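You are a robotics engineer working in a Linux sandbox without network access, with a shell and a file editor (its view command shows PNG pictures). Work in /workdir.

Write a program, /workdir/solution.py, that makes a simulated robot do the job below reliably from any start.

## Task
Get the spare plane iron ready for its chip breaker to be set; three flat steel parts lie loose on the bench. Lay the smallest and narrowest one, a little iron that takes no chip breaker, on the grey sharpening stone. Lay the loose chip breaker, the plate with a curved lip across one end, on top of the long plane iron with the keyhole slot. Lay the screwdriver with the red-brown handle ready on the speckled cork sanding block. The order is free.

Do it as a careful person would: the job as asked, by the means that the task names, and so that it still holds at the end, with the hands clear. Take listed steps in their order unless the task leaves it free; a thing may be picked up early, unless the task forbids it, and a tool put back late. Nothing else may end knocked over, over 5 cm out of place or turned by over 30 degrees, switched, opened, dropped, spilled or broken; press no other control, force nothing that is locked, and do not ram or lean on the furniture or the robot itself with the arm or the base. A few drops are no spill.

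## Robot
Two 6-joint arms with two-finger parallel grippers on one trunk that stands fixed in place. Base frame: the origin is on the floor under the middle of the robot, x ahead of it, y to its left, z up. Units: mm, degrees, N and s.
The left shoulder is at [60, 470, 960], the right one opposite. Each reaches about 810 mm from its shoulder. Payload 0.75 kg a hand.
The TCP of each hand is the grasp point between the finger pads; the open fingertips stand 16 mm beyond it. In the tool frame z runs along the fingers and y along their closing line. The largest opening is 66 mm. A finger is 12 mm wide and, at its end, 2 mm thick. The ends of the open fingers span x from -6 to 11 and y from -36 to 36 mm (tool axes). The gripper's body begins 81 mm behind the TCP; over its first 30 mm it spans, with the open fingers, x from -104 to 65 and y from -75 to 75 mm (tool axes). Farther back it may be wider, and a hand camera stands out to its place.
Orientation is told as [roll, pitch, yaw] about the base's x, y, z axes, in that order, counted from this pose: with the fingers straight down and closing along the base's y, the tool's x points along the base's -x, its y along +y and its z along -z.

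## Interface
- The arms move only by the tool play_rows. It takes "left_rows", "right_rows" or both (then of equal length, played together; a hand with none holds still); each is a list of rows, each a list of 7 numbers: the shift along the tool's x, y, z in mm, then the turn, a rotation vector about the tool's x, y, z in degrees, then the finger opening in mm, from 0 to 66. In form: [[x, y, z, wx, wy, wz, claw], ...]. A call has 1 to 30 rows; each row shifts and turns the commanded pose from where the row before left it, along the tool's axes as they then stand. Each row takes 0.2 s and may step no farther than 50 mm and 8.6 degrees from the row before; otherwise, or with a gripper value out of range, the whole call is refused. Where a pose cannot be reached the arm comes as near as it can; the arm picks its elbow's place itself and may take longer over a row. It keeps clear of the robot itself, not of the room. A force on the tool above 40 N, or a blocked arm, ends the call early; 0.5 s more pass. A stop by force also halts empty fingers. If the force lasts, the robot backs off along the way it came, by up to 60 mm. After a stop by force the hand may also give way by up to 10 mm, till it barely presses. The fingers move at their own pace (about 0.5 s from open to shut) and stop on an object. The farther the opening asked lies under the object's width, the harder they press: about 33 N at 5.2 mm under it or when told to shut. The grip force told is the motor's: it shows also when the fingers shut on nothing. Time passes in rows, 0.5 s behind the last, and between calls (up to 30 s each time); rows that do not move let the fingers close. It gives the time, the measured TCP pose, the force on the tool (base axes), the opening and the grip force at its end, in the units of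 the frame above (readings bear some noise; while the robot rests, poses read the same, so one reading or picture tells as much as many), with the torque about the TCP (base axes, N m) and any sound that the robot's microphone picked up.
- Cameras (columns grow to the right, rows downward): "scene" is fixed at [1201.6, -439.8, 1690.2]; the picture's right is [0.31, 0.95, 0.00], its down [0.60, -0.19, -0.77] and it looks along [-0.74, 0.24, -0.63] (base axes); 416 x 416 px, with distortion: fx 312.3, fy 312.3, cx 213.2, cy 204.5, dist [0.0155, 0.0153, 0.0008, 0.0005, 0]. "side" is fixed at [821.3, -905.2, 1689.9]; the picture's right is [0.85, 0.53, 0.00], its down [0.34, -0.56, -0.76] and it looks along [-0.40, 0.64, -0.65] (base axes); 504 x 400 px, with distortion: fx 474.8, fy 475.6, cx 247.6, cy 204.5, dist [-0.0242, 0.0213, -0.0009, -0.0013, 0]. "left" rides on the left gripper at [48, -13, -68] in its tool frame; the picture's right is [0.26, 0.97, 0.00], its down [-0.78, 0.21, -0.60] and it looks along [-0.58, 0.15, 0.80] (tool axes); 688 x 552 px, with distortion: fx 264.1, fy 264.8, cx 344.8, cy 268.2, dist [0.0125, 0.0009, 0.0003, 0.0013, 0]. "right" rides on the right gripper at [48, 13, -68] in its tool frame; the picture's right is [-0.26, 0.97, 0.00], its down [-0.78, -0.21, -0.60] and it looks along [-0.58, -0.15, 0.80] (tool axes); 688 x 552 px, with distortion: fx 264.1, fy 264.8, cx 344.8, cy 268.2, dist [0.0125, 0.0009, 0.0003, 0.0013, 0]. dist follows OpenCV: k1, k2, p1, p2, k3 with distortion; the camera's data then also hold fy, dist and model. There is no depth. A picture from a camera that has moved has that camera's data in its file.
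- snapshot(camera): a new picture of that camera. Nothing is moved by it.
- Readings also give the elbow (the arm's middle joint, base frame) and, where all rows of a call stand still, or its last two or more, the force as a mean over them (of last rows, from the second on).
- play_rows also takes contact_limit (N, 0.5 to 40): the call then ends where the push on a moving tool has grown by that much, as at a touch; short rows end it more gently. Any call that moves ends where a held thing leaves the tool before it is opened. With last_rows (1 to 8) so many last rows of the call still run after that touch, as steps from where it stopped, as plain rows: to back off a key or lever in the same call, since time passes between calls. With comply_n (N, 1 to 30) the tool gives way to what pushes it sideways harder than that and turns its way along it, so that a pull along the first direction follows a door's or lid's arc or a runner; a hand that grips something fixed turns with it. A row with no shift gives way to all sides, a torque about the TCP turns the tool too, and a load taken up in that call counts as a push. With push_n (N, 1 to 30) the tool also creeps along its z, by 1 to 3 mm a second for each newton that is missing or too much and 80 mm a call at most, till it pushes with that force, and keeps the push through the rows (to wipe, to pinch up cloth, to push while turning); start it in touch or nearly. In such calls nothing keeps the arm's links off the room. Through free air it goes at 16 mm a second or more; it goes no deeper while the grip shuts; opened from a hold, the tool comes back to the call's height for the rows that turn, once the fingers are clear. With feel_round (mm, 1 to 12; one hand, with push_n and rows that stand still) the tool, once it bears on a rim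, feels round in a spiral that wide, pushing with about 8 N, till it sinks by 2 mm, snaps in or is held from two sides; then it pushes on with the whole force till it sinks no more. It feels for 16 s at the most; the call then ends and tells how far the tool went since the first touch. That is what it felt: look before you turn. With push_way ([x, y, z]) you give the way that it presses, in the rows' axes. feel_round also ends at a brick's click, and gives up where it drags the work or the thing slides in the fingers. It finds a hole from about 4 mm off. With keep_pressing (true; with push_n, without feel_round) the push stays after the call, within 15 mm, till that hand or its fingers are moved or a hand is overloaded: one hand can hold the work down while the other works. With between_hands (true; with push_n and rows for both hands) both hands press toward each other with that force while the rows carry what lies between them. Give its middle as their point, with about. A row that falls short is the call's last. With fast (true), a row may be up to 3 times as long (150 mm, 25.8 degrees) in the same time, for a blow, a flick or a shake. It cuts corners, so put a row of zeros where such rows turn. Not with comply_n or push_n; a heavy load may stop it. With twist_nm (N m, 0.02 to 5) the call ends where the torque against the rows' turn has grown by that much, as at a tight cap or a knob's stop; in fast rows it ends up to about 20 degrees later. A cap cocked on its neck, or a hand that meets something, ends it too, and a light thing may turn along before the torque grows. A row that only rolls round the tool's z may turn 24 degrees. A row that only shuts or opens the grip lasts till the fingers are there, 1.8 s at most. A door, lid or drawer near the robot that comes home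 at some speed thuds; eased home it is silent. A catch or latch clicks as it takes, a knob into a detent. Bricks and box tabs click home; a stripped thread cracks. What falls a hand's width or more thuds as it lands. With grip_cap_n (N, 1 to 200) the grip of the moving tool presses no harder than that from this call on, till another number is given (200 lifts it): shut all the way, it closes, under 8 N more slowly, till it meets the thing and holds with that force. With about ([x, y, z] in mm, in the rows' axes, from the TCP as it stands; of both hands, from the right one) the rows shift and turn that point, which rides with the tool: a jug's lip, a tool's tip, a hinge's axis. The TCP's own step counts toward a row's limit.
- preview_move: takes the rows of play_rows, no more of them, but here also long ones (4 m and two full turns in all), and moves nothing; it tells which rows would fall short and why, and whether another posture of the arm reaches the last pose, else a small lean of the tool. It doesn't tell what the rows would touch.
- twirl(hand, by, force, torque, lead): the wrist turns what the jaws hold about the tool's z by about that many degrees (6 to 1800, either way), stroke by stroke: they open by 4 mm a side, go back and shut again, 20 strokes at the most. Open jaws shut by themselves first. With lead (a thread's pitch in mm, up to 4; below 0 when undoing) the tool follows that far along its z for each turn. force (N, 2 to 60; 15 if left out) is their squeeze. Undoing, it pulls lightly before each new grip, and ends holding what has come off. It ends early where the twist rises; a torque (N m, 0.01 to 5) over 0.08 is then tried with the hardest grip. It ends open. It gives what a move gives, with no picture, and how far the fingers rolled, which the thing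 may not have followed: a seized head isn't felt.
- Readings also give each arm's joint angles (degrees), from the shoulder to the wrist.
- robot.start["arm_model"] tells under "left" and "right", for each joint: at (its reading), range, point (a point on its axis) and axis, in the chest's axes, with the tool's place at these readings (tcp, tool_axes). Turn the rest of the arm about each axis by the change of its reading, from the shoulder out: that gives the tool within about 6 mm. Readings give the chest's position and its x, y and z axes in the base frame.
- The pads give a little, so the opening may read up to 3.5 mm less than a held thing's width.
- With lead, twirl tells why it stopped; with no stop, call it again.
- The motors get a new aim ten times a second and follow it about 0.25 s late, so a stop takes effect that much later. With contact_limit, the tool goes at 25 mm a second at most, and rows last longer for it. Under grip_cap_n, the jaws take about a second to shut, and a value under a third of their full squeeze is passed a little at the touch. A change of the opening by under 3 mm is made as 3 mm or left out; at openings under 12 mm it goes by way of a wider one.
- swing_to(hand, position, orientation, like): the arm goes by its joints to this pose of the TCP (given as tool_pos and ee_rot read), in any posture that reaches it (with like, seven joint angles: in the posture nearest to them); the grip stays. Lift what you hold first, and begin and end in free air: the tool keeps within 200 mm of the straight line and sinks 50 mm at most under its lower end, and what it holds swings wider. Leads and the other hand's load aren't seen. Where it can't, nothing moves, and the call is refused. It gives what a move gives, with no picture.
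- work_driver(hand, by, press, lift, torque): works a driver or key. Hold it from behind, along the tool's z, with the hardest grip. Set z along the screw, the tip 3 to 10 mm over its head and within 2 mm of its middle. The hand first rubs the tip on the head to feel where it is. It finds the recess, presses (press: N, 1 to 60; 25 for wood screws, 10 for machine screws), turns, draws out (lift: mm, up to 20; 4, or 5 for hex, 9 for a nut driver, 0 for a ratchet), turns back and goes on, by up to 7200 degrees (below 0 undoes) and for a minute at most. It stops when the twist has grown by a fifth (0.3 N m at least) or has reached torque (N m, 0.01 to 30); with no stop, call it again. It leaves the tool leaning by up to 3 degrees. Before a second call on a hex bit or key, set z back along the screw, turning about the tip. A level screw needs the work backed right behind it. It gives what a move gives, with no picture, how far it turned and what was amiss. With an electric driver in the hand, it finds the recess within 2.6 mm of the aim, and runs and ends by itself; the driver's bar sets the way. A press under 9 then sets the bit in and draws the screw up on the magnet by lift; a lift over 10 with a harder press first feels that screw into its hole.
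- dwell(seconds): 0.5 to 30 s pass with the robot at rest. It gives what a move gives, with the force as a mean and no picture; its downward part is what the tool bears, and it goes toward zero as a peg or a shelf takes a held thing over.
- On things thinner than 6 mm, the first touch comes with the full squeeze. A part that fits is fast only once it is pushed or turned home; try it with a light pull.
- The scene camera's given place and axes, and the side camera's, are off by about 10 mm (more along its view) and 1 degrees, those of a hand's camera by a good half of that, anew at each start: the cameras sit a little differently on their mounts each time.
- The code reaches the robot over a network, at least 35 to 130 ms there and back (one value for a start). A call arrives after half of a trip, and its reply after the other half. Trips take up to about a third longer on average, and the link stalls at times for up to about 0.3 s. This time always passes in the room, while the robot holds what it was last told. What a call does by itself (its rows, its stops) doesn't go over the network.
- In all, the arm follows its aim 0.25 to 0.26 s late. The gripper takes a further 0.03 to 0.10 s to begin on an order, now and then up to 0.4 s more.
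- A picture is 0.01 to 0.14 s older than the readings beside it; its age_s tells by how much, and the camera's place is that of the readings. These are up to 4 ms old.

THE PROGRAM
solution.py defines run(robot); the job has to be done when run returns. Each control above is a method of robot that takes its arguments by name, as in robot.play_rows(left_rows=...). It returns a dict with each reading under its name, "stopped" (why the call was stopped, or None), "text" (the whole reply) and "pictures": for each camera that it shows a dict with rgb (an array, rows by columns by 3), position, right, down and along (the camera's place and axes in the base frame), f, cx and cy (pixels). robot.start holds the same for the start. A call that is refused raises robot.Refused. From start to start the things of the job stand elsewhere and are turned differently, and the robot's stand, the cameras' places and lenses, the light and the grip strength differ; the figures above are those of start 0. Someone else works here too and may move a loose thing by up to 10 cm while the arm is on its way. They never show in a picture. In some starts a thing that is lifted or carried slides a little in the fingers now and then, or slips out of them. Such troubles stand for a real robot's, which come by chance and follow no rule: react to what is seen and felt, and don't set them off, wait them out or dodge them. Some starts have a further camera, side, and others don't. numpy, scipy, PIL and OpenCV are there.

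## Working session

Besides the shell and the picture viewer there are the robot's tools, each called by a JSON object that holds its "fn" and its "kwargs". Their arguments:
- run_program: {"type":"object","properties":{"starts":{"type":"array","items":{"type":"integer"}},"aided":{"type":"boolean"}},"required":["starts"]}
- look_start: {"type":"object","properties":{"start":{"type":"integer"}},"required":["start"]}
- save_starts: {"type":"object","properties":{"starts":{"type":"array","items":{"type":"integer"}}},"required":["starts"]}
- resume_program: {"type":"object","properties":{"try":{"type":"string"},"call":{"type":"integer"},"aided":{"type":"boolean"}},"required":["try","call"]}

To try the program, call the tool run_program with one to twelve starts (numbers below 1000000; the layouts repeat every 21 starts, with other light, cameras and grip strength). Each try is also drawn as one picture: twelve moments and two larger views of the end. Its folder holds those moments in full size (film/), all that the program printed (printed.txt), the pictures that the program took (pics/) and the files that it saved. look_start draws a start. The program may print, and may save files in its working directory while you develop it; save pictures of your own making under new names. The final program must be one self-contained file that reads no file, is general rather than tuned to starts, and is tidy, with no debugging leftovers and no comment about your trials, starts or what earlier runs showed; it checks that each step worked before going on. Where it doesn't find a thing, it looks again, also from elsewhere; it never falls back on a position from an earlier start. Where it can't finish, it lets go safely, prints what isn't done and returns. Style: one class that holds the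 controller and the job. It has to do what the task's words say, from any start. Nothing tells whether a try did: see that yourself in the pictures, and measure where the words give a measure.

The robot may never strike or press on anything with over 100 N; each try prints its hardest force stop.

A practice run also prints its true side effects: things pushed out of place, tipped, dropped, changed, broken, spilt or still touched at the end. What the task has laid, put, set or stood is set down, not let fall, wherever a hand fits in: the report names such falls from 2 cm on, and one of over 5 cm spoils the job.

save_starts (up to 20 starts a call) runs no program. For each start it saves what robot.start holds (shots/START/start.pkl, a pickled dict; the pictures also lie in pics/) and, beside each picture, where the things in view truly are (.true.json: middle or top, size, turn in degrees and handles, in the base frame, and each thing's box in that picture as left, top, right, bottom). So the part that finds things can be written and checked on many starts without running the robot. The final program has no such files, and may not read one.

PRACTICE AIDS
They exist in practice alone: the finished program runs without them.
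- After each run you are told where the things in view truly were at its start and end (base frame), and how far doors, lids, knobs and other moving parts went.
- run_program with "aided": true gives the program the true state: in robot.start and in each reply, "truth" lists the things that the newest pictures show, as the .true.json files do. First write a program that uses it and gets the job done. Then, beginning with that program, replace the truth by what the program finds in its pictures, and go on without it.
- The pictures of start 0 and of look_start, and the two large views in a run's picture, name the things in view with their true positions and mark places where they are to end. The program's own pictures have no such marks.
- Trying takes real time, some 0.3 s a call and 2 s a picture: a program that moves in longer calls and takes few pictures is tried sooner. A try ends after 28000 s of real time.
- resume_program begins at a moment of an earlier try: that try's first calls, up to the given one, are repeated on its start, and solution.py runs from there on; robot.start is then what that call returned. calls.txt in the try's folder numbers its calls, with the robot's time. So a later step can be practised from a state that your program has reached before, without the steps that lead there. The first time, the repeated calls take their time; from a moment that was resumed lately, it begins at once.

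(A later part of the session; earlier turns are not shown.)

```bash
cd /workdir; cat src/c_plan.py
```

```text
# ---------------------------------------------------------------- planning

def grip_pose(part, side, tilt, offset):
    """The tool in the part's frame: the fingers point along it (side 0) or against it (side 180)."""
    return hand_pose(GRIP_X[part] + offset, 0.0, GRIP_Z[part], side, tilt)


def excess(value, scale):
    """A cost that is 0 up to a value of 0, and 1 at scale."""
    return (np.maximum(value, 0.0) / scale) ** 2


def strain(hand, tools):
    """What tool poses cost the arm: little at ease, much near full stretch, infinite beyond a joint's range."""
    q = inverse(hand, tools)
    cost = (excess(52 - q[..., 2], 13) + excess(25 - q[..., 4], 12) + excess(np.abs(q[..., 5]) - 130, 30)
            + excess(9 - np.minimum(q - JOINT_LOW, JOINT_HIGH - q), 3).sum(-1))
    return np.where(((q > JOINT_LOW) & (q < JOINT_HIGH)).all(-1), cost, np.inf)


def free_gaps(tools, half_width, obstacles):
    """The room for each finger (at -y and +y) beside a part of this half width, less the finger's own thickness."""
    x, y, z = np.moveaxis(apply(np.linalg.inv(tools), obstacles), -1, 0)
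    depth = np.maximum(TIP[2] - z, 0)
    beside = (x < TIP[0] + 0.22 * depth + 5) & (x > TIP[0] - TIP_WIDTH - 0.34 * depth - 5) & (z < TIP[2] + 6)
    room = np.where(beside & (depth < 100), np.abs(y) - half_width - TIP_THICKNESS - 0.42 * depth, np.inf)
    return np.stack([np.where(y * side > 0, room, np.inf).min(-1, initial=np.inf) for side in (-1, 1)], -1)


def low_and_high(part, pose, obstacles):
    """The obstacles around a part: those that a fingertip beside it may land on, and those that stand higher."""
    low = apply(np.linalg.inv(pose), obstacles)[:, 2] < 6.5
    return obstacles[low & (distances(part, pose, obstacles) > 0)], obstacles[~low]


def body_clearance(hand, tools, obstacles):
    """The least distance from the gripper's body and camera to the obstacles and the bench."""
    camera = np.array([48.0, -13.0 if hand == "left" else 13.0, -68.0])
    local = apply(np.linalg.inv(tools), obstacles)
    to_body = np.linalg.norm(local - np.clip(local, [-104, -75, -200], [65, 75, -81]), axis=-1).min(-1, initial=99)
    to_camera = np.linalg.norm(local - camera, axis=-1).min(-1, initial=99) - 22
    heights = apply(tools, [camera, (65, 0, -81), (-104, 0, -81)])[..., 2] - BENCH_Z - [22, 0, 0]
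    return np.minimum(np.minimum(to_body, to_camera), heights.min(-1))


def pose_cost(hand, tools, part, obstacles):
    """The cost of gripping or releasing the part at these tool poses."""
    cost = strain(hand, tools)
    for index in np.array_split(np.flatnonzero(np.isfinite(cost)), cost.size // 500 + 1):
        chosen = tools.reshape(-1, 4, 4)[index]
        gaps = free_gaps(chosen, GRIP_WIDTH[part] / 2, obstacles)
        clearance = body_clearance(hand, chosen, obstacles)
        cost.flat[index] += (CROWDING_COST[part] * excess(11 - gaps, 3).sum(-1)
                             + np.where(clearance > 8, excess(25 - clearance, 10), np.inf))
    return cost


def goal_poses(part):
    """Ways for a part to lie on its target, in the target's frame, and what each costs."""
    target = JOBS[part]
    if part == BREAKER:
        x, yaw, cost = np.array([(-8, 0, 0), (-19, 0, 7), (8, 180, 8), (-12, 180, 12)], float).T
        return shift(x, 0.0, PLACE_HEIGHT[target]) @ turn("z", yaw), cost
    x, y, yaw = combinations(range(-40, 41, 10), (-8, 0, 8), range(0, 360, 10)).T
    footing = np.array(FOOTING[part])
    poses = shift(x, y, PLACE_HEIGHT[target]) @ turn("z", yaw) @ shift(-footing[:, 0].mean())
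    margin = (np.array(HALF_OUTLINE[target][1][:2]) - np.abs(apply(poses, footing)[..., :2])).min((1, 2))
    cost = excess(18 - margin, 5) + (poses[:, :2, 3] ** 2).sum(1) / 25 ** 2 + 2 * np.sin(np.radians(yaw)) ** 2
    return poses[margin > 3], cost[margin > 3]


GOALS = {part: goal_poses(part) for part in JOBS}


def grip_options(part):
    """The ways to hold a part, as (side, tilt, offset), and what each costs."""
    offsets = {SMALL: range(-30, 31, 10), BREAKER: (-38, -20, -10, 0, 10, 20, 32), DRIVER: range(-10, 21, 10)}[part]
    options = combinations((0, 180), range(5, 46, 5), offsets)
    return options, excess(options[:, 1] - 10, 14) + (options[:, 2] / 15) ** 2


GRIPS = {part: grip_options(part) for part in JOBS}


def plan_goal(hand, part, grips, target_pose, obstacles):
    """For each grip the cheapest way to lay the part on its target: its cost and its index in GOALS."""
    poses, cost = GOALS[part]
    total = cost + pose_cost(hand, (target_pose @ poses)[None] @ grips[:, None], part, obstacles)
    return total.min(1), total.argmin(1)


def relay_spots(part, front, obstacles):
    """Poses for the part on the bench between the arms, away from everything else, and what each costs."""
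    x, y, yaw = combinations(front + np.arange(EDGE_MARGIN, 145, 10), range(-120, 181, 12), range(0, 360, 15)).T
    poses = shift(x, y, BENCH_Z) @ turn("z", yaw)
    inside = apply(poses, outline(part))[..., 0].min(1) - front
    apart = np.array([distances(part, pose, obstacles).min() for pose in poses])
    usable = (apart > 8) & (inside > -20)
    return poses[usable], (excess(25 - apart, 8) + excess(15 - inside, 12))[usable]


def obstacle_points(poses, *left_out):
    return np.vstack([apply(pose, BULK[name]) for name, pose in poses.items() if name not in left_out]
                     + [np.zeros((1, 3))])


def pick_costs(part, pose, obstacles):
    """For each hand, what it costs to take a part that lies at this pose with each of its grips."""
    options, option_cost = GRIPS[part]
    tools = pose @ grip_pose(part, *options.T)
    low, high = low_and_high(part, pose, obstacles)
    landing = np.minimum(excess(11 - free_gaps(tools, GRIP_WIDTH[part] / 2, low), 3), 14).sum(-1)
    on_rim = (free_gaps(tools, GRIP_WIDTH[part] / 2, high) < LEAST_ROOM[part] - 7).any(-1)  # that would tip the cork
    cost = option_cost + LANDING_RISK[part] * landing + 200 * on_rim
    return {hand: cost + pose_cost(hand, tools, part, high) for hand in HANDS}


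def least_pick_cost(part, pose, obstacles):
    return min(costs.min() for costs in pick_costs(part, pose, obstacles).values())


def plan(part, poses, front, bias):
    """Choose how to move a part: (cost, hand, grip, spot). With a spot it is laid on the bench there, to be taken
    afresh; without, it goes straight to its target. bias lists a hand, a grip and what grips like it cost extra."""
    target, obstacles = JOBS[part], obstacle_points(poses, part)
    options, option_cost = GRIPS[part]
    grips, pick = grip_pose(part, *options.T), pick_costs(part, poses[part], obstacles)
    for hand, option, extra in bias:
        spread = [1, 12, 12] if extra > 0 else [1, 40, 60]
        pick[hand] += extra * np.exp(-(((options - option) / spread) ** 2).sum(1))
    lay = {hand: plan_goal(hand, part, grips, poses[target], obstacle_points(poses, part, target))[0] for hand in HANDS}
    plans = [((pick[hand] + lay[hand]).min(), hand, options[(pick[hand] + lay[hand]).argmin()], None) for hand in HANDS]
    relay_cost = 3.0
    if min(plan[0] for plan in plans) > relay_cost + min(pick[hand].min() for hand in HANDS):
        spots, spot_cost = relay_spots(part, front, obstacles)
        if len(spots):
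            tools = spots[:, None] @ grips
            strains = {hand: strain(hand, tools) for hand in HANDS}
            onward = np.min([option_cost + lay[hand] + strains[hand] for hand in HANDS], axis=(0, 2))
            for hand in HANDS:
                total = pick[hand] + strains[hand] + (relay_cost + spot_cost + onward)[:, None]
                best = np.argsort(total, axis=None)[:300]
                spot, grip = np.unravel_index(best, total.shape)
                total = (pick[hand][grip] + pose_cost(hand, tools[spot, grip], part, obstacles)
                         + (relay_cost + spot_cost + onward)[spot])
                plans.append((total.min(), hand, options[grip[total.argmin()]], spots[spot[total.argmin()]]))
    return min(plans, key=lambda plan: plan[0])


def drags(part, pose):
    """Ways to draw a part along the bench: the fingertips' start and end, and the part's poses on the way."""
    flat = shift(*pose[:2, 3], BENCH_Z) @ turn("z", heading(pose))
    for (x, z, off, lever), angle, length in itertools.product(HOOKS[part], range(10, 360, 20), range(25, 126, 20)):
        way = apply(turn("z", angle), [1.0, 0, 0])
        if off and abs(way[1]) < 0.7:
            continue
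        steps = np.outer(way, np.linspace(0, length, 8))
        stages = flat @ shift(*steps) @ shift(x) @ turn("z", np.degrees(np.arctan(steps[1] / lever))) @ shift(-x)
        start = [x, 0, z] - off * way / abs(way[1])
        yield apply(pose, start), apply(flat, start + (length + 0.3 * off) * way), stages


def plan_drags(part, poses, front):
    """Ways to draw a part to where it is easier to grip, best first: (cost, hand, tool at the start and at the end)."""
    obstacles = obstacle_points(poses, part)
    high = obstacles[obstacles[:, 2] > BENCH_Z + 6.5]
    direction, tilt = combinations(range(0, 360, 15), range(10, 46, 5)).T
    plans = []
    for start, end, stages in drags(part, poses[part]):
        apart, track = distances(part, stages, obstacles).min(1), np.linspace(start, end, 5)
        if (apart[-1] < 3 or apart.min() < min(apart[0], 3) - 4 or stages[-1, 0, 3] < front + EDGE_MARGIN
                or any(distances(name, poses[name], track).min() < 5 for name in set(poses) & {CORK, STONE})):
            continue
        tools = hand_pose(*track.T[..., None], direction, tilt)
        gaps = free_gaps(tools, 0.0, high).min((0, 2))
        onward = min(least_pick_cost(part, stages[-1], obstacles), stages[-1, 0, 3] / 5)  # or at least come nearer
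        pushing = np.cos(np.radians(direction) - np.arctan2(*(end - start)[1::-1])) + 1
        cost = onward + np.linalg.norm(end - start) / 40 + excess(tilt - 15, 14) + pushing + excess(8 - gaps, 1.5)
        for hand in HANDS:
            clearance = body_clearance(hand, tools, obstacles).min(0)
            total = cost + strain(hand, tools[[0, -1]]).sum(0) + excess(25 - clearance, 3.5)
            total[(gaps < 0) | (clearance < 6)] = np.inf
            plans.append((total.min(), hand, *tools[[0, -1], total.argmin()]))
    return sorted(plans, key=lambda plan: plan[0])


def way_out(part, pose, front, obstacles):
    """The shortest level shift that draws a part clear of what lies on or against it, but not to the bench's edge."""
    angles, lengths = np.radians(np.arange(0, 360, 30))[:, None], np.arange(0, 81, 5)
    shifts = shift(lengths * np.cos(angles), lengths * np.sin(angles))
    apart = distances(part, shifts @ pose, obstacles[np.linalg.norm(obstacles - pose[:3, 3], axis=1) < 160])
    crowding = np.maximum(4 - apart, 0).sum(-1)
    outward = min(front + EDGE_MARGIN - pose[0, 3], 0) - shifts[..., 0, 3]
    cost = lengths + 3 * crowding + 0.2 * np.cumsum(crowding, axis=1) + excess(outward, 2)
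    return shifts[np.unravel_index(cost.argmin(), cost.shape)]
```

```bash
cd /workdir; cat src/a_head.py; sed -n 1,200p src/b_things.py
```

```text
"""Lay the little iron on the stone, the chip breaker on the long iron and the screwdriver on the cork block.

Lengths are in mm and angles in degrees. A pose is a 4 x 4 matrix in the base frame. A thing's own frame has its
origin on the surface under its middle, x along its length (away from the edge, lip or blade) and z up.
"""
import itertools

import cv2
import numpy as np
from scipy.linalg import block_diag
from scipy.ndimage import map_coordinates
from scipy.optimize import linprog
from scipy.spatial import ConvexHull
from scipy.spatial.transform import Rotation

HANDS = ("left", "right")
BENCH_Z = 880.0

# The arms: shoulders, link lengths and the range of the six joints (the elbow is 0 when stretched).
SHOULDER = {"left": np.array([60.0, 470.0, 960.0]), "right": np.array([60.0, -470.0, 960.0])}
UPPER_ARM, FOREARM, WRIST_TO_TCP = 305.85, 300.0, 199.74
JOINT_LOW = np.array([-170.0, -88.0, 20.0, -165.0, 8.0, -168.0])
JOINT_HIGH = np.array([170.0, 78.0, 160.0, 165.0, 121.0, 168.0])
REACH, EASY_REACH = 598.0, 586.0  # from shoulder to wrist: short of full stretch, and for looking
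JOINTS = {"left": slice(0, 6), "right": slice(6, 12)}  # each arm's share in a vector over all joints

# The hands, in the tool frame.
FINGERS_DOWN = np.diag([-1.0, 1.0, -1.0, 1.0])
TIP = np.array([8.2, 0.0, 16.0])  # between the fingertips' corners on the camera's side
TIP_WIDTH, TIP_THICKNESS = 9.7, 2.3
FULL_OPENING = 66.0


# ---------------------------------------------------------------- poses and kinematics

def shift(x=0.0, y=0.0, z=0.0):
    """Translation; the arguments may be arrays."""
    offset = np.stack(np.broadcast_arrays(x, y, z), -1)
    pose = np.tile(np.eye(4), offset.shape[:-1] + (1, 1))
    pose[..., :3, 3] = offset
    return pose


def turn(axis, angle):
    """Rotation about the axis 'x', 'y' or 'z'; the angle may be an array."""
    angle = np.radians(angle)
    i, j = {"x": (1, 2), "y": (2, 0), "z": (0, 1)}[axis]
    pose = np.tile(np.eye(4), angle.shape + (1, 1))
    pose[..., i, i] = pose[..., j, j] = np.cos(angle)
    pose[..., j, i], pose[..., i, j] = np.sin(angle), -np.sin(angle)
    return pose


def step_pose(step):
    """The pose of a shift and a rotation vector."""
    pose = shift(*step[:3])
    pose[:3, :3] = Rotation.from_rotvec(step[3:], degrees=True).as_matrix()
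    return pose


def step_between(a, b):
    """The shift and rotation vector that lead from pose a to pose b, in a's axes."""
    relative = np.linalg.inv(a) @ b
    return np.r_[relative[:3, 3], Rotation.from_matrix(relative[:3, :3]).as_rotvec(degrees=True)]


def apply(pose, points):
    """Points moved by one pose, or by each of many."""
    return np.asarray(points) @ np.swapaxes(pose[..., :3, :3], -1, -2) + (
        pose[:3, 3] if pose.ndim == 2 else pose[..., None, :3, 3])


def heading(pose):
    """The direction of a pose's x, seen from above."""
    return np.degrees(np.arctan2(pose[..., 1, 0], pose[..., 0, 0]))


def bearing(hand, point):
    """The direction from a shoulder to a point, seen from above."""
    return np.degrees(np.arctan2(*(point - SHOULDER[hand])[1::-1]))


def combinations(*values):
    """One row for each way to choose from these lists of values."""
    return np.array(list(itertools.product(*values)), float)


def wrap(angle):
    return (angle + 180.0) % 360.0 - 180.0


def forward(hand, q):
    """The tool pose at these joint angles."""
    return (shift(*SHOULDER[hand]) @ turn("z", q[0]) @ turn("y", q[1]) @ shift(z=UPPER_ARM) @ turn("y", q[2])
            @ shift(z=FOREARM) @ turn("z", q[3]) @ turn("y", q[4]) @ turn("z", q[5]) @ shift(z=WRIST_TO_TCP))


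def slopes_of(measure, q):
    """How a measure changes with each of these joint angles."""
    return (np.array([measure(q + 0.01 * unit) for unit in np.eye(len(q))]) - measure(q)).T / 0.01


def inverse(hand, tool):
    """Joint angles for tool poses, elbow up. Out of reach the elbow's angle is 0."""
    wrist = tool[..., :3, 3] - WRIST_TO_TCP * tool[..., :3, 2] - SHOULDER[hand]
    base = np.degrees(np.arctan2(wrist[..., 1], wrist[..., 0]))
    cosine = np.clip(((wrist ** 2).sum(-1) - UPPER_ARM ** 2 - FOREARM ** 2) / (2 * UPPER_ARM * FOREARM), -1, 1)
    elbow = np.arccos(cosine)
    shoulder = np.degrees(np.arctan2(np.hypot(wrist[..., 0], wrist[..., 1]), wrist[..., 2])
                          - np.arctan2(FOREARM * np.sin(elbow), UPPER_ARM + FOREARM * cosine))
    elbow = np.degrees(elbow)
    m = turn("y", -shoulder - elbow) @ turn("z", -base) @ tool
    rest = np.degrees([np.arctan2(m[..., 1, 2], m[..., 0, 2]), np.arccos(np.clip(m[..., 2, 2], -1, 1)),
                       np.arctan2(m[..., 2, 1], -m[..., 2, 0])])
    return np.stack([base, shoulder, elbow, *rest], -1)


def hand_pose(x, y, z, direction, tilt):
    """The tool with its fingertips at x, y, z, leaning by tilt so that the fingers point towards direction."""
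    return shift(x, y, z) @ turn("z", direction) @ turn("y", -np.asarray(tilt)) @ FINGERS_DOWN @ shift(*-TIP)


PARK = {hand: hand_pose(330, 0.85 * SHOULDER[hand][1], BENCH_Z + 250, 0, 10) for hand in HANDS}


def friction_leads(q):
    """How far each joint's command has to lead it against friction, going backward and going forward."""
    lever = (UPPER_ARM * np.sin(np.radians(q[1])) + FOREARM * np.sin(np.radians(q[1] + q[2]))) / 500
    return (np.array([-0.18, -1.15 - 1.35 * lever, -1.0, -0.25, -0.25, -0.17]),
            np.array([0.18, -0.28, -0.1, 0.2, 0.22, 0.17]))


def offset_doubt(hand):
    """The covariance of the joint readings' errors: degrees each, but only millimetres at the tool together."""
    q = inverse(hand, hand_pose(500, 0.4 * SHOULDER[hand][1], BENCH_Z + 60, 0, 15))
    slopes = slopes_of(lambda q: forward(hand, q)[:3, 3], q) / 5.0
    return np.linalg.inv(np.diag(np.array([1.0, 0.7, 1.2, 2.2, 2.0, 2.5]) ** -2) + slopes.T @ slopes)


OFFSET_DOUBT = block_diag(*map(offset_doubt, HANDS))


def sighted(sighting, offsets):
    """A thing's pose from the hand that saw it, that arm's joint readings and the pose seen in the tool frame."""
    hand, q, in_tool = sighting
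    return forward(hand, q + offsets[JOINTS[hand]]) @ in_tool


def within_reach(hand, tools, reach=REACH):
    """Tool poses, drawn level towards the shoulder as far as the arm's reach demands."""
    wrist = tools[..., :3, 3] - WRIST_TO_TCP * tools[..., :3, 2] - SHOULDER[hand]
    share = np.sqrt(reach ** 2 - wrist[..., 2] ** 2) / np.hypot(wrist[..., 0], wrist[..., 1])
    return shift(*(wrist[..., i] * np.minimum(share - 1, 0) for i in (0, 1))) @ tools


def line(start, goal, pace):
    """The poses that follow start on the straight way to goal, at most pace mm or a fifth of that in degrees apart."""
    step = step_between(start, goal)
    count = int(max(np.linalg.norm(step[:3]), 5 * np.linalg.norm(step[3:])) / pace + 0.99)
    return [start @ step_pose(step * (i + 1) / count) for i in range(count)]


def path_over(hand, start, goal, heights, pace):
    """Tool poses from over start to over goal, the fingertips at these two heights, turning as the wrist allows."""
    places, leans = [], []
    for pose, height in zip((start, goal), heights):
        tip = apply(pose, TIP)
        outward = bearing(hand, tip)
        direction = outward + wrap(heading(pose @ FINGERS_DOWN) - outward)
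        places.append([*tip[:2], height, direction])
        leans.append(turn("z", -direction) @ shift(*-tip) @ pose @ shift(*TIP))
    way, leaning = np.subtract(places[1], places[0]), step_between(*leans)
    count = int(max(np.linalg.norm(way[:3]), 5 * np.hypot(way[3], np.linalg.norm(leaning))) / (0.9 * pace)) + 1
    return [shift(x, y, z) @ turn("z", direction) @ leans[0] @ step_pose(leaning * i / count) @ shift(*-TIP)
            for i, (x, y, z, direction) in enumerate(np.linspace(*places, count + 1))]


def inclination(pose):
    """How far a pose's z leans from the vertical."""
    return np.degrees(np.arccos(np.clip(pose[2, 2], -1, 1)))


def lean_and_height(pose):
    """Three measures that are 0 for a thing that lies flat on the bench."""
    return np.r_[np.degrees(pose[:2, 2]), pose[2, 3] - BENCH_Z]


def levelled(pose):
    """A thing's pose without the slight lean that the errors of arm and fit give it."""
    return shift(*pose[:3, 3]) @ turn("z", heading(pose)) if inclination(pose) < 7 else pose


def lies_on_bench(pose):
    return inclination(pose) < 1 and pose[2, 3] < BENCH_Z + 14


# ---------------------------------------------------------------- the things

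SMALL, LONG, BREAKER = "little iron", "long iron", "chip breaker"
STONE, CORK, DRIVER = "sharpening stone", "cork block", "screwdriver"
JOBS = {SMALL: STONE, BREAKER: LONG, DRIVER: CORK}
SEARCH_ORDER = (STONE, CORK, DRIVER, LONG, BREAKER, SMALL)
ATTEMPTS, PATIENCE = 25, 6  # tries for a part in all, and in a row without getting it off its place
EDGE_MARGIN = 25.0  # how far a part's middle is kept from where the bench may end
PLACE_HEIGHT = {STONE: 26.0, LONG: 2.0, CORK: 30.0}

# Half outlines as (x, y, z) along the left side: of the top face, or for the screwdriver of its axis and radius.
BREAKER_SLOPE = 5.3
HALF_OUTLINE = {
    SMALL: [(-54.5, 17.5, 0.5), (-48.7, 17.5, 3), (45.9, 17.5, 3), (52.8, 12.1, 3), (55, 0, 3)],
    LONG: [(-86.5, 25.4, 2), (49.6, 25.4, 2), (85.1, 16.3, 2), (86.5, 13, 2)],
    BREAKER: [(x, y, 9 + x * np.tan(np.radians(BREAKER_SLOPE)))
              for x, y in ((-64, 25.4), (39.6, 25.4), (61, 17.1), (63.7, 12))],
    STONE: [(-101.5, 38, 26), (101.5, 38, 26)],
    CORK: [(-55, 31, 30), (55, 31, 30)],
    DRIVER: [(x, r, 10 + 0.07 * x) for x, r in (
        (-73, 6), (-61, 6), (-47, 2.4), (-24.2, 2.4), (-24, 7), (-11.7, 7), (-10.5, 10.5), (-1, 9.1), (13, 13),
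        (27, 14.1), (45, 15.5), (57, 14.6), (67, 14), (73, 7.6))],
}
# How each part is gripped: where along it, its width there, and the fingertips' height over its support.
GRIP_X = {SMALL: 0.0, BREAKER: 0.0, DRIVER: 30.0}
GRIP_WIDTH = {SMALL: 35.0, BREAKER: 50.8, DRIVER: 31.0}
LEAST_GRIP = {SMALL: 29.0, BREAKER: 45.0, DRIVER: 18.0}  # the opening that still shows it to be held
GRIP_Z = {SMALL: 0.0, BREAKER: 0.0, DRIVER: 4.0}
LANDING_RISK = {SMALL: 1.0, BREAKER: 0.15, DRIVER: 0.0}  # how much it matters that a fingertip lands on thin steel
# How far over that height the fingertips make their last stop, and how far under it they are told to go.
HOVER_Z = {SMALL: 9.0, BREAKER: 15.0, DRIVER: 14.0}
PRESS_Z = {SMALL: 5.0, BREAKER: 3.0, DRIVER: 0.0}
DOWN_Z = {SMALL: 2.8, BREAKER: 3.6, DRIVER: 3.0}  # how far over it they may end
PLACE_TOLERANCE = {SMALL: 4.0, BREAKER: 2.0, DRIVER: 4.0}
# The least room for a finger beside a part, and what lack of room costs: a round handle gives way to the finger.
LEAST_ROOM = {SMALL: 1.5, BREAKER: 1.5, DRIVER: -3.0}
CROWDING_COST = {SMALL: 1.0, BREAKER: 1.0, DRIVER: 0.25}
# Where the shut fingertips hook a part to draw it along: x, z, how far off its middle line they start (not at all
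# in a slot) and the lever with which it swings round.
HOOKS = {SMALL: [(-8, -5, 0, np.inf)], BREAKER: [(-3, 0, 0, np.inf)],
         DRIVER: [(25, 8, 25, np.inf), (-45, 3, 14, -115), (55, 8, 25, 110)]}
# The points of a part that have to lie over its target.
FOOTING = {
    SMALL: [(x, y, 0) for x in (-55, 55) for y in (-17.5, 17.5)],
    BREAKER: [(-56, 0, 0), (30, 0, 0)],
    DRIVER: [(-5, 0, 0), (50, 0, 0)],
}


def outline(name):
    """The closed outline, counter-clockwise from above."""
    left = np.array(HALF_OUTLINE[name], float)
    return np.vstack([left * [1, -1, 1], left[::-1][left[::-1, 1] > 0]])


def along_sides(corners, spacing, closed=True):
    """Evenly spread points on a polygon's sides, and the sides' directions there."""
    corners = np.asarray(corners, float)
    points, directions = [], []
    for a, b in zip(corners, np.roll(corners, -1, 0) if closed else corners[1:]):
        length = np.linalg.norm(b - a)
        count = int(length / spacing + 0.3)
        points += [a + (b - a) * (i + 0.5) / count for i in range(count)]
        directions += [(b - a) / length] * count
    return np.reshape(points, (-1, 3)), np.reshape(directions, (-1, 3))


def bulk(name):
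    """Points on the thing's upper rims, for keeping clear of it."""
    points = along_sides(outline(name), 6.0)[0]
    if name == DRIVER:
        points[:, 2] += 0.8 * np.abs(points[:, 1])
    if name == STONE:
        points = np.vstack([points, along_sides(outline(name) * [1.16, 1.21, 0.7], 8.0)[0]])
    return points


BULK = {name: bulk(name) for name in HALF_OUTLINE}
HALF_SIZE = {name: np.abs(outline(name)).max(0)[:2] for name in HALF_OUTLINE}


def distances(name, pose, points):
    """How far points lie, seen from above, outside the rectangle round a thing; below 0 inside it."""
    beyond = np.abs(apply(np.linalg.inv(pose), points)[..., :2]) - HALF_SIZE[name]
    return np.linalg.norm(np.maximum(beyond, 0), axis=-1) + np.minimum(beyond.max(-1), 0)


def resting(name, pose, poses):
    """The pose in which a thing that is let go here comes to lie on the bench and the other things."""
    flat = shift(*pose[:2, 3], BENCH_Z) @ turn("z", heading(pose))
    width = [0.0] if name == DRIVER else np.linspace(-1, 1, 7)  # what is round doesn't lean sideways
    grid = combinations(np.linspace(-1, 1, 15), width, [0]) * [*HALF_SIZE[name], 0]
    heights = np.zeros(len(grid))
    for other in set(poses) & set(PLACE_HEIGHT) if name in JOBS else ():
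        heights = np.maximum(heights, PLACE_HEIGHT[other] * (distances(other, poses[other], apply(flat, grid)) < 0))
    if heights.max() < 5:
        return flat
    along, across, height = linprog([GRIP_X[name], 0, 1], -(grid + [0, 0, 1]), -heights, bounds=(None, None)).x
    return flat @ shift(z=height) @ turn("y", -np.degrees(np.arctan(along))) @ turn("x", np.degrees(np.arctan(across)))
```

```bash
cd /workdir; sed -n 222,292p src/m_job.py; cat dev/dbg.py; cat dev/ev.sh dev/build.sh dev/ed.py
```

```text
        Gives the names of those found."""
        view, spans = self.look(), {}
        if self.held:
            self.refit_held()
        for name in set(self.poses) - self.missing - {self.held and self.held[0]}:
            in_sight = share_in_sight(view, name, self.poses[name])
            if in_sight > 0.25 and np.linalg.norm(self.poses[name][:2, 3] - view["tool"][:2, 3]) < 200:
                spans[name] = 120 * (in_sight > 0.6)
        return self.identify({**spans, wanted: span})

    def refit_held(self):
        """Follow the held part as it slides in the fingers, and mask it in the picture."""
        (part, in_tool), tool = self.held, self.view["tool"]
        for slack, tilt, needed in ((3, 3, FAIR_FIT), (8, 6, GOOD_FIT)):
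            pose, quality = refine(self.view, part, tool @ in_tool, slack, tilt, False)
            if quality > needed:
                self.held = part, np.linalg.inv(tool) @ pose
            if quality > GOOD_FIT:
                break
        rim = np.vstack([BULK[part], BULK[part] - [0, 0, 4]])
        hide(self.view, apply(tool @ self.held[1], rim), 3)

    def lookouts(self, names):
        """Hands and tool poses to search from: towards where these things were last, then all round the bench."""
        for name in sorted(self.missing & set(names) & set(self.poses)):
            place = self.poses[name][:3, 3]
            hand = min(HANDS, key=lambda hand: np.linalg.norm(place - SHOULDER[hand]) - 200 * (hand == self.hand))
            yield hand, hand_pose(*place[:2], BENCH_Z, bearing(hand, place), 22) @ shift(z=-200)
        hands = sorted(HANDS, key=lambda hand: hand != self.hand)
        for (x, y, height, inward, tilt), hand in itertools.product(SURVEY_PLACES, hands):
            side = np.sign(SHOULDER[hand][1])
            yield hand, hand_pose(x, side * y, BENCH_Z + height, -side * inward, tilt)

    def survey(self, names):
        """Search from one place after another until these things are found. After setbacks it begins elsewhere."""
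        lookouts, first = list(self.lookouts(names)), 2 * max(self.setbacks - 1, 0)
        for hand, tool in lookouts[first:] + lookouts[:first]:
            if not self.missing & set(names):
                return
            self.use(hand)
            self.travel(tool)
            view = self.look()
            self.identify({name: 120 * (name in self.missing or share_in_sight(view, name, self.poses[name]) > 0.6)
                           for name in SEARCH_ORDER})
        if self.missing & set(names):
            raise RuntimeError("can't find the " + " and the ".join(sorted(self.missing & set(names))))

    # ------------------------------------------------------------ taking a part

    def front(self):
        """How near to the robot the bench surely comes between the arms, judged by what lay on it at first."""
        return min((apply(sighted(seen, self.offsets), outline(name) * (name in (LONG, BREAKER)))[:, 0].min()
                    for name, seen in self.first_sightings.items() if name != DRIVER))

    def obstacles(self, *left_out):
        return obstacle_points(self.poses, *left_out)

    def look_from(self, tool, part):
        """Go to this tool pose and find the part. One that seems to lie on its target proves nothing unless the
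        target is seen too."""
        self.travel(tool)
        found = self.observe(part, 130)
        if part not in found:
            self.missing.add(part)
            raise RuntimeError("it isn't where it was")
        if self.rests_on_target(part) and JOBS[part] not in found:
            self.missing.add(JOBS[part])

    def inspect(self, part, grip):
        """Look at a part from well short of this grip on it."""
        self.look_from(shift(z=15) @ self.poses[part] @ grip @ shift(z=-60), part)


# ---- dev logging
DROPS=0
import pickle, time as _time
np.set_printoptions(precision=1,suppress=True,linewidth=200)
_NAMES=dict(zip(['block plane iron','spare iron','spare chip breaker','diamond sharpening stone','sanding block','chip breaker screwdriver'],[SMALL,LONG,BREAKER,STONE,CORK,DRIVER]))
import sys; _MOV=[]; _LOG=[]; _TXT=[]; _print=print
def print(*a):
    t=' '.join(str(x) for x in a); _TXT.append(t)
    if not t.startswith(('[',' ')): _print(t[:90])
_refine0=refine
def refine(view,name,*a,**k):
    r=_refine0(view,name,*a,**k); q=view.setdefault('q',{}); q[name]=max(q.get(name,0),float(r[1])); return r
_plan0=plan
def plan(part,*a):
    r=_plan0(part,*a); print('  plan',part,'%.1f'%r[0],r[1],r[2],None if r[3] is None else np.r_[r[3][:2,3],heading(r[3])]); return r
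class _Robot:
    def __init__(s,r): s.r=r; s.start=r.start; s.Refused=r.Refused; s.n=0; s.last=None
    def __getattr__(s,k):
        def f(**kw):
            s.n+=1; o=getattr(s.r,k)(**kw); s.last=o
            if o.get('stopped') or 'out of reach' in o['text']: print('  STOP',o['stopped'],'|',o['text'][:0].replace('\n',' '))
            return o
        return f
class Dbg(Job):
    def P(s,*a): print('[%3d %5.1f]'%(s.robot.n,s.reading['time']),*a)
    def st(s):
        T=s.tool(); return '%s tip %s dir %.0f F %s w %.1f'%(s.hand[0],apply(T,TIP),heading(T@FINGERS_DOWN),np.array(s.reading[s.hand+'_ft_force']),s.opening())
    def look(s):
        v=Job.look(s); o=s.robot.last
        s.rec=dict(n=s.robot.n,hand=s.hand,view={k:x for k,x in v.items() if k not in('channels','free')},w=s.opening(),before=dict(s.poses),held=s.held,truth=o.get('truth'),found={},tag=s.tag,tilt=s.tilt_doubt(),q_read=s.joints()); _LOG.append(s.rec); return v
    def update(s,found):
        s.rec['found']=dict(found); s.rec['q']=dict(s.view.get('q',{})); old=dict(s.poses); Job.update(s,found)
        s.P('see',s.st(),'tw',s.offsets[JOINTS[s.hand]],'mt %.2f'%s.mount[s.hand][1])
        for n,q in s.view.get('q',{}).items():
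            if n in found: print('        %s q%.2f at %s d %s lean %s'%(n[:9],q,np.r_[s.poses[n][:3,3],heading(s.poses[n])],step_between(old[n],s.poses[n])[[0,1,2,5]] if n in old else '',step_between(levelled(found[n]),found[n])[3:5]))
            elif q>0.3: print('        (%s q%.2f)'%(n[:9],q))
    def refit_held(s):
        a=s.held[1]; Job.refit_held(s); s.rec['held2']=s.held; s.P('held q%.2f'%s.view.get('q',{}).pop(s.held[0],0),step_between(a,s.held[1]),'tip in part',apply(np.linalg.inv(s.held[1]),TIP),s.st())
    def settle(s,goal,*a):
        n=s.robot.n; e0=apply(s.tool(),TIP)-apply(goal,TIP); Job.settle(s,goal,*a); s.P('settle',e0,'->',apply(s.tool(),TIP)-apply(goal,TIP),step_between(goal,s.tool())[3:],s.robot.n-n)
    def play(s,cmds,*a):
        fn=sys._getframe(2).f_code.co_name
        if 0<DROPS<8 and s.held and fn in('aim','set_down') and len(cmds)>5 and s.drops.get(s.held[0],0)<DROPS and len(cmds)>2 and s.rng.random()<len(cmds)/30:
            s.drops[s.held[0]]=s.drops.get(s.held[0],0)+1; k=s.rng.integers(3,len(cmds)+1); Job.play(s,cmds[:k]); w=s.opening()
            s.P('DROP',s.held[0],s.st())
            for w in (w+7,0): s.claw[s.hand]=float(w); s.reading=s.robot.play_rows(**{s.hand+'_rows':[[0]*6+[float(w)]]})
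            raise RuntimeError('DROP')
        m=dict(n=s.robot.n,hand=s.hand,q0=s.joints(),c0=inverse(s.hand,s.command[s.hand]),cmds=np.array(cmds),held=s.held and s.held[0],tag=s.tag,fn=sys._getframe(1).f_code.co_name,fn2=sys._getframe(2).f_code.co_name,goal=getattr(s,'goal',None),stop=True); _MOV.append(m)
        try: Job.play(s,cmds,*a); m['stop']=False
        finally: m.update(q=s.joints(),F=np.array(s.reading[s.hand+'_ft_force']))
    def aim(s):
        P=Job.aim(s); p=s.held[0]; t=JOBS[p]
        if DROPS==8 and not s.drops.get(p):
            s.drops[p]=1; goal=P@np.linalg.inv(s.held[1]); s.move(*s.way_to(goal,10)); s.settle(s.way_to(goal,10)[-1],2); w=s.opening(); s.P('DROP',p,s.st())
            for w in (w+7,0): s.claw[s.hand]=float(w); s.reading=s.robot.play_rows(**{s.hand+'_rows':[[0]*6+[float(w)]]})
            raise RuntimeError('DROP')
        if DROPS==9 and p==DRIVER and s.drops.get(p,0)<2:
            s.drops[p]=s.drops.get(p,0)+1; T=s.poses[t]; rel=np.linalg.inv(T)@P; yaw=heading(rel)
            if abs(np.sin(np.radians(yaw)))<0.6: yaw=180*round(yaw/180); half=31
            else: yaw=90+180*round((yaw-90)/180); half=55
            c=[T@turn('z',yaw)@shift(-25+s.rng.uniform(-20,20),sd*(half+16.5),33) for sd in(1,-1)]; g=np.linalg.inv(s.held[1])
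            c.sort(key=lambda x:float(strain(s.hand,x@g))+s.rng.uniform(0,6)); goal=c[0]@g
            s.move(*s.way_to(goal),goal); s.settle(goal,1.5); w=s.opening(); s.P('DROP',p,s.st())
            for w in (w+7,0): s.claw[s.hand]=float(w); s.reading=s.robot.play_rows(**{s.hand+'_rows':[[0]*6+[float(w)]]})
            raise RuntimeError('DROP')
        return P
    def work_on(s,p): return True if DROPS==9 and p!=DRIVER else Job.work_on(s,p)
    def still_in_place(s,p): return True if DROPS==9 and p!=DRIVER else Job.still_in_place(s,p)
    def joints_for(s,t): s.goal=Job.joints_for(s,t); return s.goal
    def set_fingers(s,w): Job.set_fingers(s,w); s.P('fingers %.1f'%w,s.st())
    def finger_room(s,*a): r=Job.finger_room(s,*a); print('  room',r); return r
def _tagged(k):
    def f(s,*a):
        s.tag=k+' '+' '.join(x for x in a if isinstance(x,str)); s.P('==',s.tag); return g(s,*a)
    g=getattr(Dbg,k); setattr(Dbg,k,f)
_pd=plan_drags
def plan_drags(*a):
    R=_pd(*a)
    for r in R[:1]: print('  plan drag %.1f'%r[0],r[1],apply(r[2],TIP),apply(r[3],TIP),'%.0f %.0f'%(heading(r[2]@FINGERS_DOWN),inclination(r[2]@FINGERS_DOWN)))
    return R
for _k in('survey','inspect','grasp','aim','set_down','recover'): _tagged(_k)
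_wo=way_out
def way_out(*a):
    r=_wo(*a); print('  way_out',r[:2,3]); return r
def run(robot):
    for h in HANDS:
        if h not in robot.start['pictures']: robot.start['pictures'][h]=robot.snapshot(camera=h)['pictures'][h]
    J=Dbg(_Robot(robot)); J.tag=''; J.drops={}; J.rng=np.random.default_rng(int(abs(robot.start['left_tool_pos'][0]*1000+robot.start['right_tool_pos'][1]*77)))
    try: J.run()
    finally:
        J.P('END cpu %.0f'%_time.process_time()); pickle.dump(dict(views=_LOG,moves=_MOV),open('log.pkl','wb')); open('dbg.txt','w').write('\n'.join(_TXT)+'\n')
#!/bin/bash
# ev.sh run_start from to : events only
f=$(ls -d /workdir/runs/$1/ | head -1)dbg.txt
grep "== [gr]\|DROP \|STOP\|failed\|plan\|fingers 0" $f | grep -v "== recover\|failed: DROP\|failed: stopped" | sed 's/  */ /g; s/; the commanded.*//; s/ F \[.*w / w /' | sed -n "${2:-1},${3:-60}p" | cut -c1-120
#!/bin/bash
cd /workdir; cat src/[a-z]_*.py > solution.py
[ "$1" = final ] || sed "s/^DROPS=0/DROPS=${1:-0}/" dev/dbg.py >> solution.py
python -c "import ast;ast.parse(open('solution.py').read())" && python -c "import sys; sys.dont_write_bytecode=True; import solution"; wc -l solution.py
def sub(f,a,b,n=1):
    s=open(f).read(); assert s.count(a)>=1,(f,a); open(f,'w').write(s.replace(a,b) if n==0 else s.replace(a,b,n))
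def between(f,a,b,new):
    s=open(f).read(); i=s.index(a); j=s.index(b,i); open(f,'w').write(s[:i]+new+s[j:])
M,V,F,P,T,H=('/workdir/src/%s.py'%n for n in('m_job','d_vision','e_find','c_plan','b_things','a_head')); D='/workdir/dev/dbg.py'
```

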